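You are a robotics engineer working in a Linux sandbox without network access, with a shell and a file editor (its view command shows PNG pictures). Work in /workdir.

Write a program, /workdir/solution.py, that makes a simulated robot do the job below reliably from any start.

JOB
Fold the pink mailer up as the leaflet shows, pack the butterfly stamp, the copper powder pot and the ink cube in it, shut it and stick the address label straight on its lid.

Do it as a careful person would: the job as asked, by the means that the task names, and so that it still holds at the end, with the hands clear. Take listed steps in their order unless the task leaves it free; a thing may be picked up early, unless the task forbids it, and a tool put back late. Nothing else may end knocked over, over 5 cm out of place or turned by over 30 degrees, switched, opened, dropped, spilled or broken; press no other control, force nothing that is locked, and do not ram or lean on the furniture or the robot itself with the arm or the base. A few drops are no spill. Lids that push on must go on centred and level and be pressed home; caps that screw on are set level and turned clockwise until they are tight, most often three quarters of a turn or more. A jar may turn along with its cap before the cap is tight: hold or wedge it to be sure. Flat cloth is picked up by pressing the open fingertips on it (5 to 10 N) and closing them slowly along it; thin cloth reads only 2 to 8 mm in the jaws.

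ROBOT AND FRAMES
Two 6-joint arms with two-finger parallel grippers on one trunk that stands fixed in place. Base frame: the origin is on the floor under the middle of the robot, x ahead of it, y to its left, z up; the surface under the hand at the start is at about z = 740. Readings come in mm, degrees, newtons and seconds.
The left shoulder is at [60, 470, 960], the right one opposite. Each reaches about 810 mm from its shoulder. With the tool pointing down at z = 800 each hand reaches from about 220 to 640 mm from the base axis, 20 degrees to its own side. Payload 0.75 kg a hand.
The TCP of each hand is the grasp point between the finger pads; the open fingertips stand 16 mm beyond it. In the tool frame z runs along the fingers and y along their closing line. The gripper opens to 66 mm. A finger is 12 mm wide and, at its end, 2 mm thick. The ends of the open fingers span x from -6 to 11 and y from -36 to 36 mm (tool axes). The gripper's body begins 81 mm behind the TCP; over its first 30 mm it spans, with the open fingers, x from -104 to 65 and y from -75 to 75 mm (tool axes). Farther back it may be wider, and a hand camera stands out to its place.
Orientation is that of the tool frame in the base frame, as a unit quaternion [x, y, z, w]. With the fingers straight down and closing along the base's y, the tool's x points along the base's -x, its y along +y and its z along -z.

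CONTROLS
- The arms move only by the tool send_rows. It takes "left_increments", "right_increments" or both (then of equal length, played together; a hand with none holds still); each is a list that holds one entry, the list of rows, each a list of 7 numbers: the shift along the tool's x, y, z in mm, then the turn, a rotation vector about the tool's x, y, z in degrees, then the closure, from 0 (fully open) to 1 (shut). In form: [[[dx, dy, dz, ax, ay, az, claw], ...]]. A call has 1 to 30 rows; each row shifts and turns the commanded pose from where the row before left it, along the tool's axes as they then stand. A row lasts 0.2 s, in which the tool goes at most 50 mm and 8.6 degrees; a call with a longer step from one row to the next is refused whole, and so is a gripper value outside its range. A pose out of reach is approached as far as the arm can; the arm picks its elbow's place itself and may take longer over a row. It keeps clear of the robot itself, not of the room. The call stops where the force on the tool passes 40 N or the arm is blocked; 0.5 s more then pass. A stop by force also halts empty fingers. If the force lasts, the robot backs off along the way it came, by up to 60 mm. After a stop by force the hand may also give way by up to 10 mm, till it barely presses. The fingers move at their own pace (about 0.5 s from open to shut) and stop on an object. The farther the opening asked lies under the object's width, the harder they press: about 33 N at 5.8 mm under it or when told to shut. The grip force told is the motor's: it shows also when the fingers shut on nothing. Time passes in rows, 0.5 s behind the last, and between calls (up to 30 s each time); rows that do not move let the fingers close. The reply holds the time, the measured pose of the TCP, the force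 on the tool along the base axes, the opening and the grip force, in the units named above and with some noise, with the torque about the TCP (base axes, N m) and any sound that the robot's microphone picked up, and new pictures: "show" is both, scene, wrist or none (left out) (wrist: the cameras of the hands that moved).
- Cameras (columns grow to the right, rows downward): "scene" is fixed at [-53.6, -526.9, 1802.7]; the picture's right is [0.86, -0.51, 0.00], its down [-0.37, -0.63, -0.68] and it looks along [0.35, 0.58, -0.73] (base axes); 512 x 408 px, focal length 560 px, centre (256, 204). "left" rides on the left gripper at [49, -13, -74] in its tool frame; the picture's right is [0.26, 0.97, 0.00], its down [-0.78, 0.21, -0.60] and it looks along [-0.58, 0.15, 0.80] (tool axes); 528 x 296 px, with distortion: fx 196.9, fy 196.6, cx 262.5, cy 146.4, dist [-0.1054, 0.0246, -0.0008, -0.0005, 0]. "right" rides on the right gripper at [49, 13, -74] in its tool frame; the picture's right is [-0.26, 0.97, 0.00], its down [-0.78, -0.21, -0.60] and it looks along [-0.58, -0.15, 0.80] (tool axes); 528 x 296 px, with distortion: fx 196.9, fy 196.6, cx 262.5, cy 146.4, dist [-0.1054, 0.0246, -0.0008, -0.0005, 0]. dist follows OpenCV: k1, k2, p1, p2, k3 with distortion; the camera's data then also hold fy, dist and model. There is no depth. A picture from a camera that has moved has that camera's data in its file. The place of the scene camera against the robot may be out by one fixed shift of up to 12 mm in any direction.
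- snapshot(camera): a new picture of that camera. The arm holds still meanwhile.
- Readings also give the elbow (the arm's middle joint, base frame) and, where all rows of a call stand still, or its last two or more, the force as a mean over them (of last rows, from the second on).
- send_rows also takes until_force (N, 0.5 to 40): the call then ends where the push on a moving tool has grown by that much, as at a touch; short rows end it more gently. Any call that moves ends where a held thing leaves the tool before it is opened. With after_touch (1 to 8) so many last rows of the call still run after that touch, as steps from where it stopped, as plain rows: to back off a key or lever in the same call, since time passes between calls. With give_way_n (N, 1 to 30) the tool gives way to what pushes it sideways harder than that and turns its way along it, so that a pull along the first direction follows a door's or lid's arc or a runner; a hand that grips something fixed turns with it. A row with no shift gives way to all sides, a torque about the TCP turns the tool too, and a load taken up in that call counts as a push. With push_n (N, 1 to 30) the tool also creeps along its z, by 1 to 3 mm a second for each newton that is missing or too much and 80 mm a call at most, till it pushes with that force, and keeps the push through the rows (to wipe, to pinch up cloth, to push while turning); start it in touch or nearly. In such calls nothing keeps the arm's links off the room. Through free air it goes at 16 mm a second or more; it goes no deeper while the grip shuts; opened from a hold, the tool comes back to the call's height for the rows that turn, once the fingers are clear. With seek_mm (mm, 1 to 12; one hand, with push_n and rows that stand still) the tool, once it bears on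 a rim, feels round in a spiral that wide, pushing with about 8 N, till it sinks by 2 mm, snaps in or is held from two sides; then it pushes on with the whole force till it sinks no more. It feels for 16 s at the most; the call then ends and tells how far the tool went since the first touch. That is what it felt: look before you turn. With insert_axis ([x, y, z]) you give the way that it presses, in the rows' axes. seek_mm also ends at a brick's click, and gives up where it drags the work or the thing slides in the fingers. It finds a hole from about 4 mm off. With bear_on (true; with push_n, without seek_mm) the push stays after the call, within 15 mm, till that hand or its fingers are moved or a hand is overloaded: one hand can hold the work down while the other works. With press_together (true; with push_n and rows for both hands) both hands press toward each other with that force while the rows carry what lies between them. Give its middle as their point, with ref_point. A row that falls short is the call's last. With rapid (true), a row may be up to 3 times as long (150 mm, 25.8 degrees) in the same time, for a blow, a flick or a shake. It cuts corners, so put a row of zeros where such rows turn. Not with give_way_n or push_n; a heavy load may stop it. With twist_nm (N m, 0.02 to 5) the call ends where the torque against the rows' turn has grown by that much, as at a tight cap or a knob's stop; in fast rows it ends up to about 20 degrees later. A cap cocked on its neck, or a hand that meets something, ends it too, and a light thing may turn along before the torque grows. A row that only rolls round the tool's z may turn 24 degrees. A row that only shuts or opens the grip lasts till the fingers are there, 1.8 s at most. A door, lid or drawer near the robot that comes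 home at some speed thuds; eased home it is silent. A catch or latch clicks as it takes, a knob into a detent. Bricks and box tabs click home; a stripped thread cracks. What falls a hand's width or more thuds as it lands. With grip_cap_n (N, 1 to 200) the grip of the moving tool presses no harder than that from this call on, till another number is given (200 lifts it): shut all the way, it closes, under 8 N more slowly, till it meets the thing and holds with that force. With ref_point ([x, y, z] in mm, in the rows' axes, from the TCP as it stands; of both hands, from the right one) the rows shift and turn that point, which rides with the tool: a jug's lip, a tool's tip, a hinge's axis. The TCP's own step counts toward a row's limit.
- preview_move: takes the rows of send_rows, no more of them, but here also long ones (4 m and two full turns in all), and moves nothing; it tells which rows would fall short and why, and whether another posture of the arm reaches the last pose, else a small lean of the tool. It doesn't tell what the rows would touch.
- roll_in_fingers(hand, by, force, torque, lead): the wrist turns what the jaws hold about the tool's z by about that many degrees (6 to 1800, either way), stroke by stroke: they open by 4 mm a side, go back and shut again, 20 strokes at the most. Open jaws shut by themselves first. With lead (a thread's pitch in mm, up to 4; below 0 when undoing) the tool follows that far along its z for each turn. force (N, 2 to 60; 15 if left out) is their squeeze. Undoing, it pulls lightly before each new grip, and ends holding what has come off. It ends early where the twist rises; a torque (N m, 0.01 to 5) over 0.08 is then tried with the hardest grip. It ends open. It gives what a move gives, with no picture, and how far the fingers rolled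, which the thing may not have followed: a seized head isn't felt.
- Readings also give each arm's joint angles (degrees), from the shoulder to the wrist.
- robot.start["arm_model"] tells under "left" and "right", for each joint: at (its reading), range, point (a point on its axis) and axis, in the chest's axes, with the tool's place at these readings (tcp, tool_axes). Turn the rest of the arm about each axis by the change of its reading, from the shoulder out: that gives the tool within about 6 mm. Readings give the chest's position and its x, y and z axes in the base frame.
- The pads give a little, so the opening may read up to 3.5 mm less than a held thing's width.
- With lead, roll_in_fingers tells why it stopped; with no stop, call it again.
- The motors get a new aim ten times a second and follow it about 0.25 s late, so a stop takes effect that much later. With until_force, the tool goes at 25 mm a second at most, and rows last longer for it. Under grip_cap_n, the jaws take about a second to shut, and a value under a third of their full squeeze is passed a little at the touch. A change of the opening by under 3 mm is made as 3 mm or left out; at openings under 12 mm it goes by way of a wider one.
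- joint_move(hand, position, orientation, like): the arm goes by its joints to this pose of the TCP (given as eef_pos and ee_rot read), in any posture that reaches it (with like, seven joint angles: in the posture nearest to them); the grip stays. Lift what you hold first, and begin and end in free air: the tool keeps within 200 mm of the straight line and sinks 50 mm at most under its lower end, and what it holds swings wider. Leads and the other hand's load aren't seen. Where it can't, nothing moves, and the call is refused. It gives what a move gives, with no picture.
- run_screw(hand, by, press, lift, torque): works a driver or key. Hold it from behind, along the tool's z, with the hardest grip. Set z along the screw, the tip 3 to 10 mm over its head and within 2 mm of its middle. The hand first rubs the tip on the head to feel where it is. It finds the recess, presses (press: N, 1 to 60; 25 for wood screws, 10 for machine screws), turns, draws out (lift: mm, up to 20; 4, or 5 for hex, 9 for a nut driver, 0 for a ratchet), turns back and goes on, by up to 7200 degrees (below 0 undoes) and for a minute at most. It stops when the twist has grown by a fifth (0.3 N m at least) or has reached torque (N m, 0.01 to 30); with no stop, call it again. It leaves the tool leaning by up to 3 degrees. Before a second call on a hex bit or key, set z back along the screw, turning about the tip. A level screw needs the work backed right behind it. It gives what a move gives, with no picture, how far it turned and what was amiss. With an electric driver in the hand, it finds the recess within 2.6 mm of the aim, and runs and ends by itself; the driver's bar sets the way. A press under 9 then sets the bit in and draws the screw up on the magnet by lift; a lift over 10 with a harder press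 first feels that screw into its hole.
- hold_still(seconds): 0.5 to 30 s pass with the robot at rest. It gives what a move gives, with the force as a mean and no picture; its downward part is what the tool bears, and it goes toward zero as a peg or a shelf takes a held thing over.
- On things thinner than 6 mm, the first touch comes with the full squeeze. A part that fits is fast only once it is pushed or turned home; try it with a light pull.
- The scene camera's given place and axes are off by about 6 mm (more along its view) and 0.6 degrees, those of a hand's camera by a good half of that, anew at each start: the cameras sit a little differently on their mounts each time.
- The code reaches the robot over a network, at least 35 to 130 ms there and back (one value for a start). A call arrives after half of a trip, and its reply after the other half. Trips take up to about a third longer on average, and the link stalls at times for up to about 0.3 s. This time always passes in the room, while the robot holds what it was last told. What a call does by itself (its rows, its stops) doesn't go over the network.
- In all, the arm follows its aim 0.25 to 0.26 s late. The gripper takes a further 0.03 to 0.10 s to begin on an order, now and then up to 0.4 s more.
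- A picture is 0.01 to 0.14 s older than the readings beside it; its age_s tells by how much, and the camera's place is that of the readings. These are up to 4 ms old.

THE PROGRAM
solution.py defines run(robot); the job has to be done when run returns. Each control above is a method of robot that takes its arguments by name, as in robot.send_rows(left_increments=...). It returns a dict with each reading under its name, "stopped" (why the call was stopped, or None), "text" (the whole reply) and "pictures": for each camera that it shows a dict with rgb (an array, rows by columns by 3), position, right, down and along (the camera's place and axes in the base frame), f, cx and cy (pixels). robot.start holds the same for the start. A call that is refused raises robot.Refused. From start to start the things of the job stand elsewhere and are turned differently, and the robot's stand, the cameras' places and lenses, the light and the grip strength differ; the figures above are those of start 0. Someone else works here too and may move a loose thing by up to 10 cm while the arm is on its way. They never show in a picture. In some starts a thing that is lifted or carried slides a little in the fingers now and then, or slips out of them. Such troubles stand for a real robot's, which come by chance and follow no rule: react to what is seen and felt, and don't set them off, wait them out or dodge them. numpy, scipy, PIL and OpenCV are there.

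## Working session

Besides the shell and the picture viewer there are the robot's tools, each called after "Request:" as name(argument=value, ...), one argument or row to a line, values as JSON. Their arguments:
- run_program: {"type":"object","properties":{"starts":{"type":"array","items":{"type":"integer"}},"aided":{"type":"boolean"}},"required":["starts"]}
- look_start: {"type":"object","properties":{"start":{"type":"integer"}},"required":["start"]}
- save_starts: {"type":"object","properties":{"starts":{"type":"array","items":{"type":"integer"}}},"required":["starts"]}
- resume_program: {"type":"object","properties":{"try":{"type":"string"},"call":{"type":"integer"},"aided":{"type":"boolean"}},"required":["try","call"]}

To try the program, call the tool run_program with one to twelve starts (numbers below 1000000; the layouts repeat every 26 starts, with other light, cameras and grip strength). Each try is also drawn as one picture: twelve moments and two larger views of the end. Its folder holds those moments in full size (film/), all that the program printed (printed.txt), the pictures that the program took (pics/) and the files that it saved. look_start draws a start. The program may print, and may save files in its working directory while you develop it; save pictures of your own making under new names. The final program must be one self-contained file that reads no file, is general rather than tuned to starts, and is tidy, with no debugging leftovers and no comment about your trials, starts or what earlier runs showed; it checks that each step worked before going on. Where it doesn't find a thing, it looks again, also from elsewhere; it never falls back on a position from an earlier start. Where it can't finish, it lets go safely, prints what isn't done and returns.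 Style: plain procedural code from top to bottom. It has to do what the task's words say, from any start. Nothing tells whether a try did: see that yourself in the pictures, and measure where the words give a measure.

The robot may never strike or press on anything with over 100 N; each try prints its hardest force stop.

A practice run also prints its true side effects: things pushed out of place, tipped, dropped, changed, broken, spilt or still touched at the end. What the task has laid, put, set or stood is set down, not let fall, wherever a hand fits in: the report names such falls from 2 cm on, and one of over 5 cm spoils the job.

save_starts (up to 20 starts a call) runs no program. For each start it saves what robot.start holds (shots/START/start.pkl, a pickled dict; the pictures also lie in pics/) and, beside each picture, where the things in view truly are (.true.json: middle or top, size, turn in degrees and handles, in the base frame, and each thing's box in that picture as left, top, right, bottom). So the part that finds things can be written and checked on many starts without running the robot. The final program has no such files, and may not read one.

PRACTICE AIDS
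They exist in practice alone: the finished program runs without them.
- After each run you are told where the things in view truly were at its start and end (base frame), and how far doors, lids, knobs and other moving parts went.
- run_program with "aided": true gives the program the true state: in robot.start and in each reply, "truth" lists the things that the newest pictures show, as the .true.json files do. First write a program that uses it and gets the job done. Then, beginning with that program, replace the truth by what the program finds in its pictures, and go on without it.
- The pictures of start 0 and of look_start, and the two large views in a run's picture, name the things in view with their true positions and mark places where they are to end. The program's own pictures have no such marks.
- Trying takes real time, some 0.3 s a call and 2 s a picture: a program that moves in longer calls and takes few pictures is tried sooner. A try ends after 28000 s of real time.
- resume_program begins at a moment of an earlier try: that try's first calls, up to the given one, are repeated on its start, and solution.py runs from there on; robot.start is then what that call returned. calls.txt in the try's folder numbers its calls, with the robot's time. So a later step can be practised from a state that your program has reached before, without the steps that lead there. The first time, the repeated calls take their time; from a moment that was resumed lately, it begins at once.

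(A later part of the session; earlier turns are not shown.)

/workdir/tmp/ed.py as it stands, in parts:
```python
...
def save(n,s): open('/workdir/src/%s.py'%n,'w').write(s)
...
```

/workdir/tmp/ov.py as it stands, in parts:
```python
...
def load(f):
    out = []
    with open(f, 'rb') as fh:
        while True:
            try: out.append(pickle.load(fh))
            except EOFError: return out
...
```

View /workdir/tmp/ends.png

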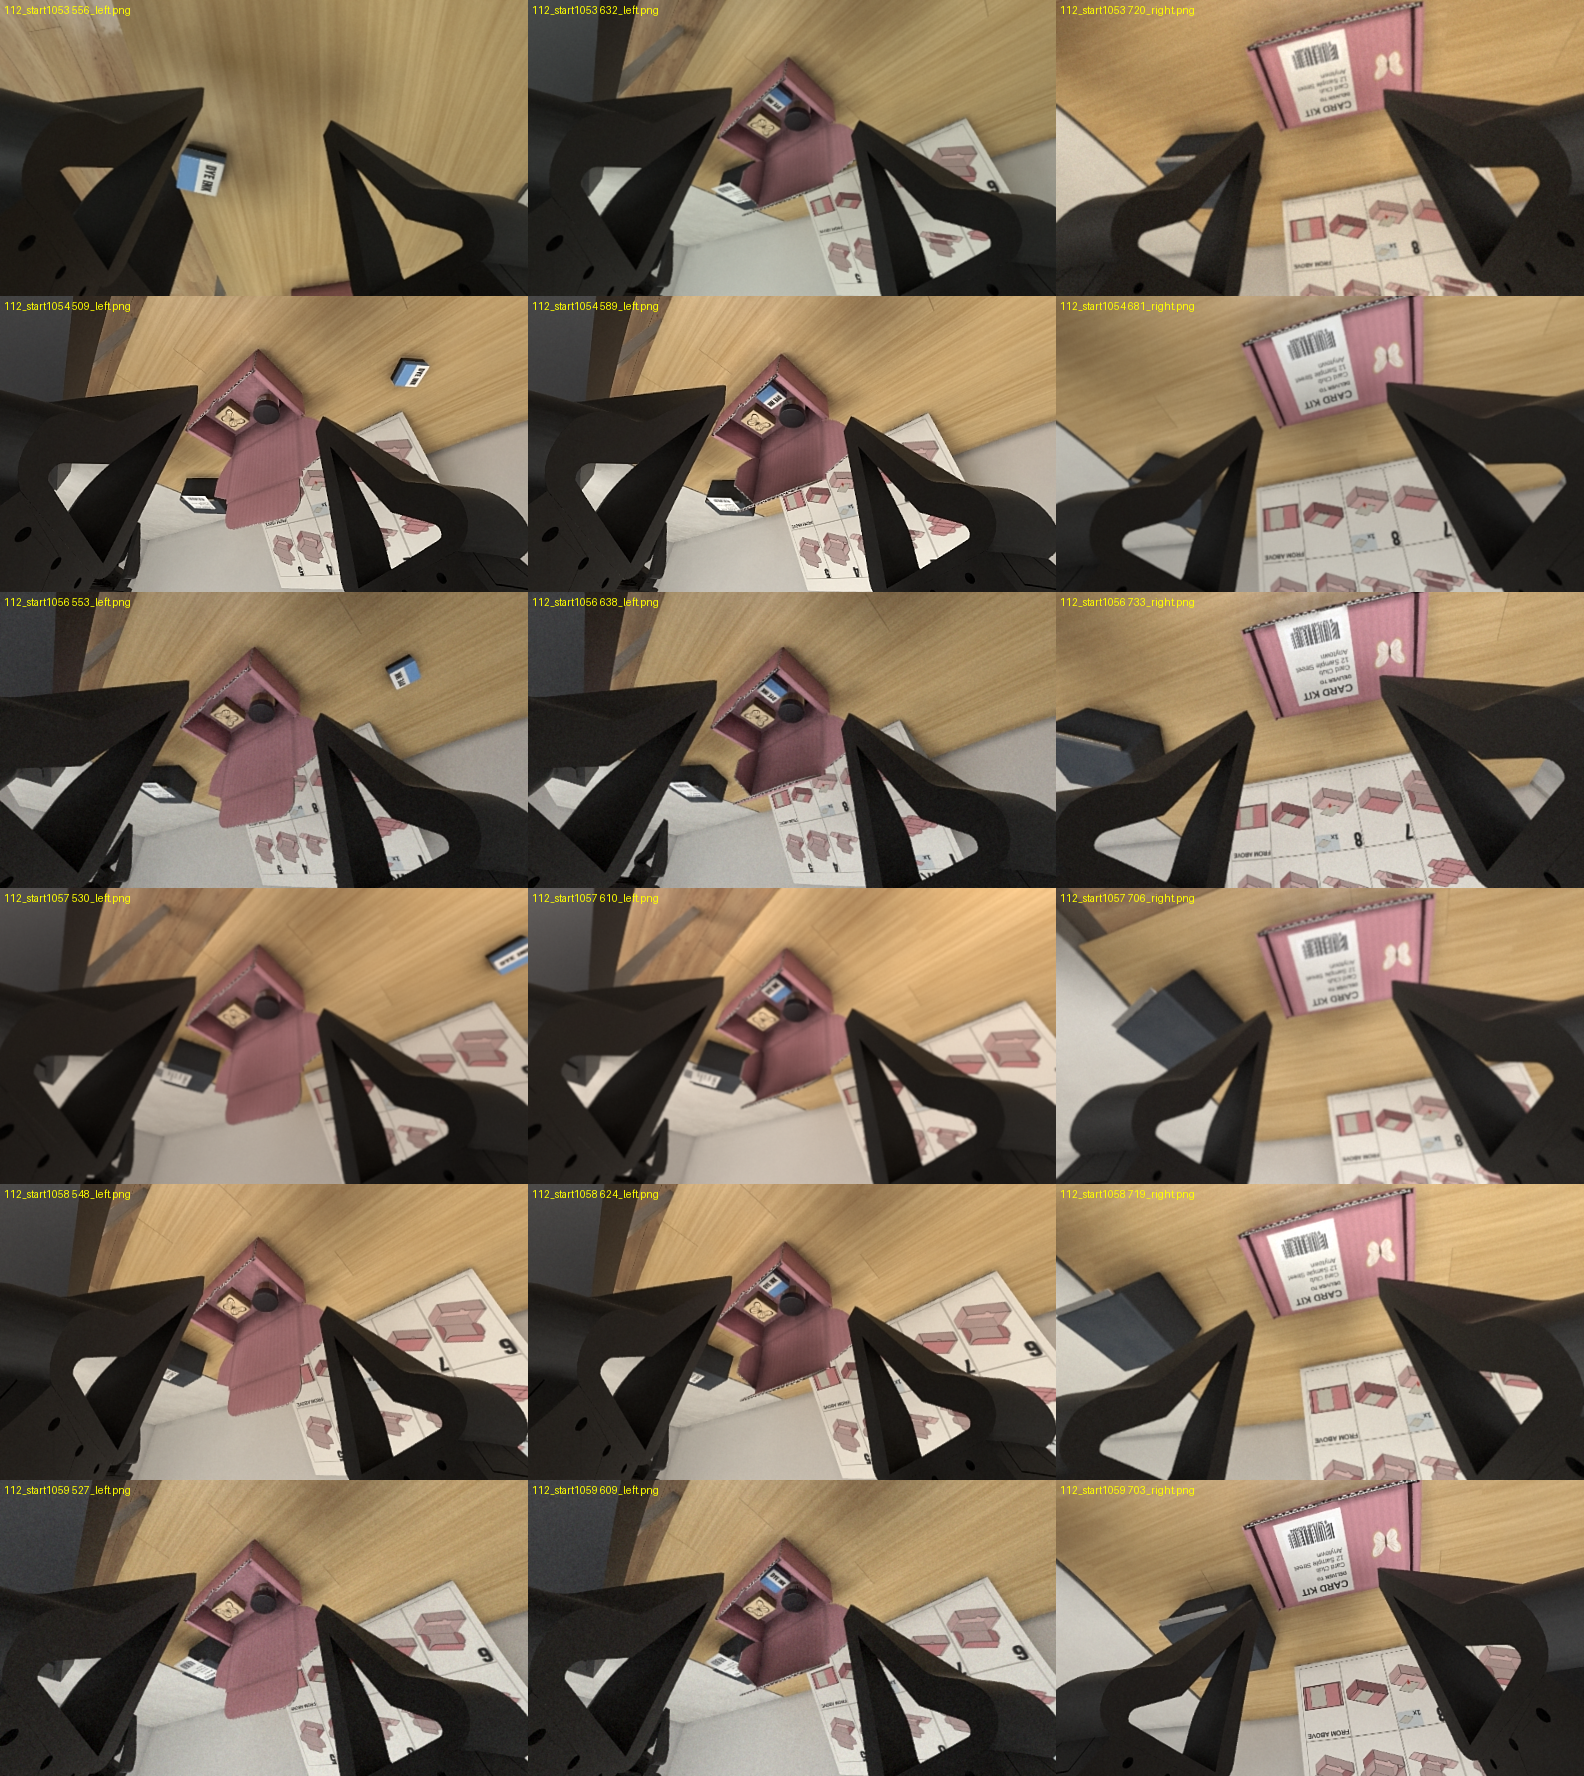

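```bash
cd /workdir && ls shots | head -3; python3 - <<'E'
import json,glob
f=sorted(glob.glob('shots/*/pics/*scene*.true.json'))[0]
d=json.load(open(f))
d=d if isinstance(d,list) else d.get('things',d)
for t in d:
    n=t.get('name') if isinstance(t,dict) else t
    if 'label' in str(n) or str(n).endswith('lid'): print(t)
E
grep -n "def take_label" -B40 -A130 src/c_job.py
```

```text
0
1
10
{'name': 'address label', 'centre': [466.0, -140.0, 815.0], 'size': [70.0, 90.0, 0.0], 'yaw': -53.0, 'tilt': 0, 'foot_top_z': [814.0, 816.0], 'box': [357, 292, 401, 339]}
1077-
1078-    hold_tray()
1079-    clear = vee_key(np.array([-20, 146]), np.array([-20, 146]) + 10 * span)
1080-    if S['fold']['lid'] < 30:
1081-        descend(h, key(at(130, 82, 140), lid_key(0)[1], 0), 140)
1082-        glide(h, [lid_key(-19)], 15, free=True)
1083-        glide(h, [lid_key(a) for a in range(0, 81, 10)], 7)
1084-        probe('lid80')
1085-        glide(h, [lid_key(a) for a in (65, 50, 36)] + [clear], 8)
1086-        S['fold']['lid'] = 40
1087-        if not on_wall(9):
1088-            return False
1089-    else:
1090-        descend(h, clear, 200)
1091-    glide(h, [on_flap(38, 50, (0, 0))], 8)
1092-    glide(h, [on_flap(48, 55, (0, -2)), on_flap(55, 64, (1, -3)), on_flap(56, 80, (4, -3)),
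1093-              on_both(55, 98, 32, (7, -2)), on_both(55, 109, 31, (9, -2)), on_both(65, 108, 30, (9, -3)),
1094-              on_both(76, 106, 25, (9, -4))], 4)
1095-    probe('vee')
1096-    glide(h, [on_top(78, 80, (0, -4))], 2)
1097-    glide(h, [on_top(90, 82, (0, -2)), on_top(90, 82, press=12)], 3)
1098-    home = where(h)[0][2] < aimed(h)[0][2] + 3
1099-    rise(h, 130)
1100-    rise(o, 130)
1101-    S['fold'].update(lid=90, tuck=90)
1102-    look()
1103-    if not home or min(S['fold']['lid'], S['fold']['tuck']) < 77:
1104-        return False
1105-    lock({'lid': 90, 'tuck': 90, 'left wing': 90, 'right wing': 90})
1106-    return True
1107-
1108-
1109-# ---------------------------------------------------------------- the label
1110-
1111-def label_key(y, z, width, tilt):
1112-    """The right hand's lower fingertip at a place along the label in the feeder."""
1113-    middle, yaw = S['seen'][LABEL]
1114-    return key(middle + y * heading(yaw + 90) + z * UP, hand_axes(yaw + 90, tilt, -90), width, finger=1)
1115-
1116-
1117:def take_label():
1118-    """Pinch the end of the label that stands out of the feeder and peel it off."""
1119-    h = 'right'
1120-    look()
1121-    lifts = np.outer(range(0, 91, 15), UP)
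1122-    room = {tilt: hand_room(h, label_key(-62, -12, 40, tilt), [], lifts).min() for tilt in range(30, 55, 3)}
1123-    tilt = max(room, key=lambda t: min(room[t], 9) - 0.2 * abs(t - 45))
1124-    descend(h, label_key(-66, 45, 40, tilt), 170)
1125-    if not spot(LABEL, h):
1126-        search(LABEL)
1127-        return False
1128-    descend(h, label_key(-62, -12, 40, tilt), 100)
1129-    glide(h, [label_key(-36 - (45 - tilt) / 5, -12, 40, tilt)], 4)
1130-    glide(h, [label_key(-33, -6, 25, tilt), label_key(-32, 0, 8, tilt)], 2)
1131-    grip(h, 0)
1132-    glide(h, [label_key(y, z, 0, tilt) for y, z in ((-30, 20), (-35, 45), (-60, 80))], 3)
1133-    middle, yaw = S['seen'][LABEL]
1134-    score, top, turn = match(view(h), LABEL, middle, 16)
1135-    return score < 0.5 or np.linalg.norm(top - middle) > 7 or abs(wrap(turn - yaw)) > 15
1136-
1137-
1138-def stick_label():
1139-    """Set the label's far end on the lid, lay it down toward the front and press it on all over."""
1140-    h, o = 'right', 'left'
1141-    R = sideways(o, 30)
1142-    descend(h, over(lay_key(52, 74), 130), 150)
1143-    settle(h, over(lay_key(52, 74), 122))
1144-    glide(h, [lay_key(a, r) for a, r in ((52, 74), (48, 73.8), (40, 73.5), (30, 73), (20, 72.5), (12, 72), (6, 72))], 3)
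1145-    descend(o, key(at(LABEL_U, 35, 70), R, 0))
1146-    glide(o, [key(at(LABEL_U, 35, 56), R), key(at(LABEL_U, 35, 56), R, 0, 4)], 3)
1147-    glide(h, [lay_key(6, 72, 16), lay_key(4, 72, 16, 12), lay_key(6, 72, 16, 24)], 2)
1148-    aside(h)
1149-    for u, v in [(u, v) for v in (30, 0, -30) for u in (0, -22, 22)]:
1150-        here, p = aimed(o)[0], at(LABEL_U + u, v, 56)
1151-        glide(o, [key(here, R), key(here + 10 * UP, R), key(p + 10 * UP, R), key(p, R), key(p, R, 0, 5)], 4)
1152-    park(o)
1153-    found = inspect(LABEL, h, at(LABEL_U, 0, 56))
1154-    park(h)
1155-    top, yaw = S['seen'][LABEL]
1156-    return found and np.linalg.norm(top - at(LABEL_U, 0, 56)) < 16 and abs(wrap(yaw - S['place'][2])) < 6
1157-
1158-
1159-# ---------------------------------------------------------------- the job
1160-
1161-def steps():
1162-    """Each step in order: its name, how often to try it, the creases that it moves, its function and the arguments."""
1163-    todo = [('find the blank', 4, [], survey),
1164-            ('find the things to pack', 2, [], search, *ITEMS),
1165-            ('find the label', 2, [], search, LABEL),
1166-            ('clear a space for folding', 3, [], clear_space),
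1167-            ('turn the blank', 16, [], turn_blank),
1168-            ('fold the left back ear', 3, ['left back ear'], fold_back_ear, 'left'),
1169-            ('fold the right back ear', 3, ['right back ear'], fold_back_ear, 'right'),
1170-            ('fold the back wall', 4, ['back'], fold_back_wall),
1171-            ('lift the front wall', 3, ['base', 'back', 'front'], start_front_wall),
1172-            ('fold the front wall', 4, ['back', 'front', 'left front ear', 'right front ear'], fold_front_wall),
1173-            ('fold the right front ear', 3, ['back', 'front', 'right front ear'], fold_front_ear, 'right'),
1174-            ('fold the left front ear', 3, ['back', 'front', 'left front ear'], fold_front_ear, 'left'),
1175-            ('set the mailer square', 4, ['base', 'back', 'front'], square_up)]
1176-    for h, creases in (('right', side_creases('right') + ['back', 'front']), ('left', side_creases('left'))):
1177-        todo += [('crease the %s side' % h, 3, creases, crease_side, h),
1178-                 ('roll the %s side over' % h, 5, creases, roll_side, h),
1179-                 ('latch the %s side' % h, 4, creases, latch_side, h)]
1180-    todo += [('pack the ' + name, 4, [], pack, name) for name in ITEMS]
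1181-    return todo + [('fold the right wing', 3, ['lid'], fold_wing, 'right'),
1182-                   ('fold the tuck flap', 3, ['lid', 'tuck'], fold_tuck_flap),
1183-                   ('fold the left wing', 3, ['lid', 'tuck'], fold_wing, 'left'),
1184-                   ('shut the lid', 4, ['lid', 'tuck'], shut_lid),
1185-                   ('take the label', 4, [], take_label),
1186-                   ('stick the label on', 1, [], stick_label)]
1187-
1188-
1189-def run(robot):
1190-    """Do the job; where a step cannot be done, let go and tell what is left."""
1191-    setup(robot)
1192-    todo = steps()
1193-    try:
1194-        while todo:
1195-            what, tries, S['creases'], act, *args = todo[0]
1196-            attempt(what, act, *args, tries=tries)
1197-            todo.pop(0)
1198-    except (Failed, robot.Refused) as trouble:
1199-        print('Stopped: %s. Not done: %s.' % (trouble, '; '.join(step[0] for step in todo)))
1200-        for h in sorted(HANDS, key=lambda h: S[h]['press']):
1201-            back_off(h)
```

```bash
cd /workdir && ls runs/112_start1056 runs/112_start1056/film; head -5 runs/112_start1056/calls.txt; cat tmp/log.py | head -40
```

```text
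runs/112_start1056:
calls.txt
film
film.png
pics
printed.txt
solution.py

runs/112_start1056/film:
00_0s.png
01_44s.png
02_105s.png
03_156s.png
04_217s.png
05_343s.png
06_475s.png
07_730s.png
08_857s.png
09_1002s.png
10_1240s.png
11_1410s.png
1 3.0 s send_rows
2 6.2 s send_rows
3 9.2 s send_rows
4 12.2 s send_rows
5 12.2 s snapshot
import pickle,sys,glob,numpy as np
d=glob.glob(f'/workdir/runs/{sys.argv[1]}*')[0]
f=open(d+'/log.pkl','rb'); a,b=int(sys.argv[2]),int(sys.argv[3]); hs=sys.argv[4:] or ['left','right']
def s(v): return '%4.0f %4.0f %4.0f'%tuple(v)
while True:
    try: r=pickle.load(f)
    except EOFError: break
    if a<=r['n']<=b: print(r['n'],*['| %s %s off %s P%2.0f F %s w%2.0f'%(h[0],s(r[h]['tip']),s(r[h]['off']),r[h]['press'],s(r[h]['F']),r[h]['w']) for h in hs],'<'.join(r['by'].split('<')[-2:]))
```

```bash
cd /workdir && python3 - <<'E'
import glob,os
from PIL import Image, ImageDraw
runs=sorted(glob.glob('runs/112_*')+glob.glob('runs/105_*')+glob.glob('runs/106_*'))
print(runs)
W,H=480,330
sheet=Image.new('RGB',(4*W,H*5))
for i,r in enumerate(runs):
    p=sorted(glob.glob(r+'/pics/*right.png'))[-1]
    im=Image.open(p).convert('RGB').crop((165,0,395,158)).resize((W,H),Image.LANCZOS)
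    ImageDraw.Draw(im).text((4,H-14),os.path.basename(r),fill=(0,0,0))
    sheet.paste(im,(i%4*W,i//4*H))
sheet.save('tmp/labels.png')
E
grep -n "def lay_key" -A16 src/c_job.py; grep -n "LABEL_U\|'lid'" src/b_vision.py src/a_motion.py | head -20; grep -n "^LABEL_U" src/*.py
```

```text
['runs/105_start1043', 'runs/105_start1044', 'runs/105_start1045', 'runs/105_start1046', 'runs/105_start1047', 'runs/105_start1048', 'runs/106_start1049', 'runs/106_start1050', 'runs/106_start1051', 'runs/106_start1052', 'runs/106_start1055', 'runs/106_start1066', 'runs/112_start1053', 'runs/112_start1054', 'runs/112_start1056', 'runs/112_start1057', 'runs/112_start1058', 'runs/112_start1059']
128:def lay_key(angle, radius, width=0, back=0):
129-    """The right hand with the label's near end, its far end on the lid."""
130-    p = at(LABEL_U, 46.5 - radius * cos(angle) - back, 55.5 + radius * sin(angle))
131-    return key(p, lean(90, np.interp(angle, (5, 52), (58, 45)), -90), width, finger=1 if width else 0)
132-
133-
134-def drag_keys(middle, swing, reach, z=CARD, press=0):
135-    """Both hands' tips on the flat blank, on either side of a point."""
136-    keys = {}
137-    for h, s in SIDE.items():
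138-        p = np.r_[middle, TABLE + z] + reach * heading(swing - 90 * s)
139-        tilt = np.interp(np.linalg.norm((p - S[h]['point'][1])[:2]), (420, 700), (10, 36))
140-        keys[h] = key(p, hand_axes(65 * s, tilt, 90 * s), 0, press)
141-    return keys
142-
143-
144-# ---------------------------------------------------------------- room to work
src/b_vision.py:43:              'lid': ('back', (0, 104.6), (0, 1), both([(78.6, 104.6), (78.2, 205.4)])),
src/b_vision.py:44:              'tuck': ('lid', (0, 204.7), (0, 1), both(tuck))}
src/b_vision.py:51:                                              ('wing', 'lid', 76.8, wing)):
src/a_motion.py:30:LABEL_U = 22.0  # u of the label's middle on the lid
src/a_motion.py:30:LABEL_U = 22.0  # u of the label's middle on the lid
```

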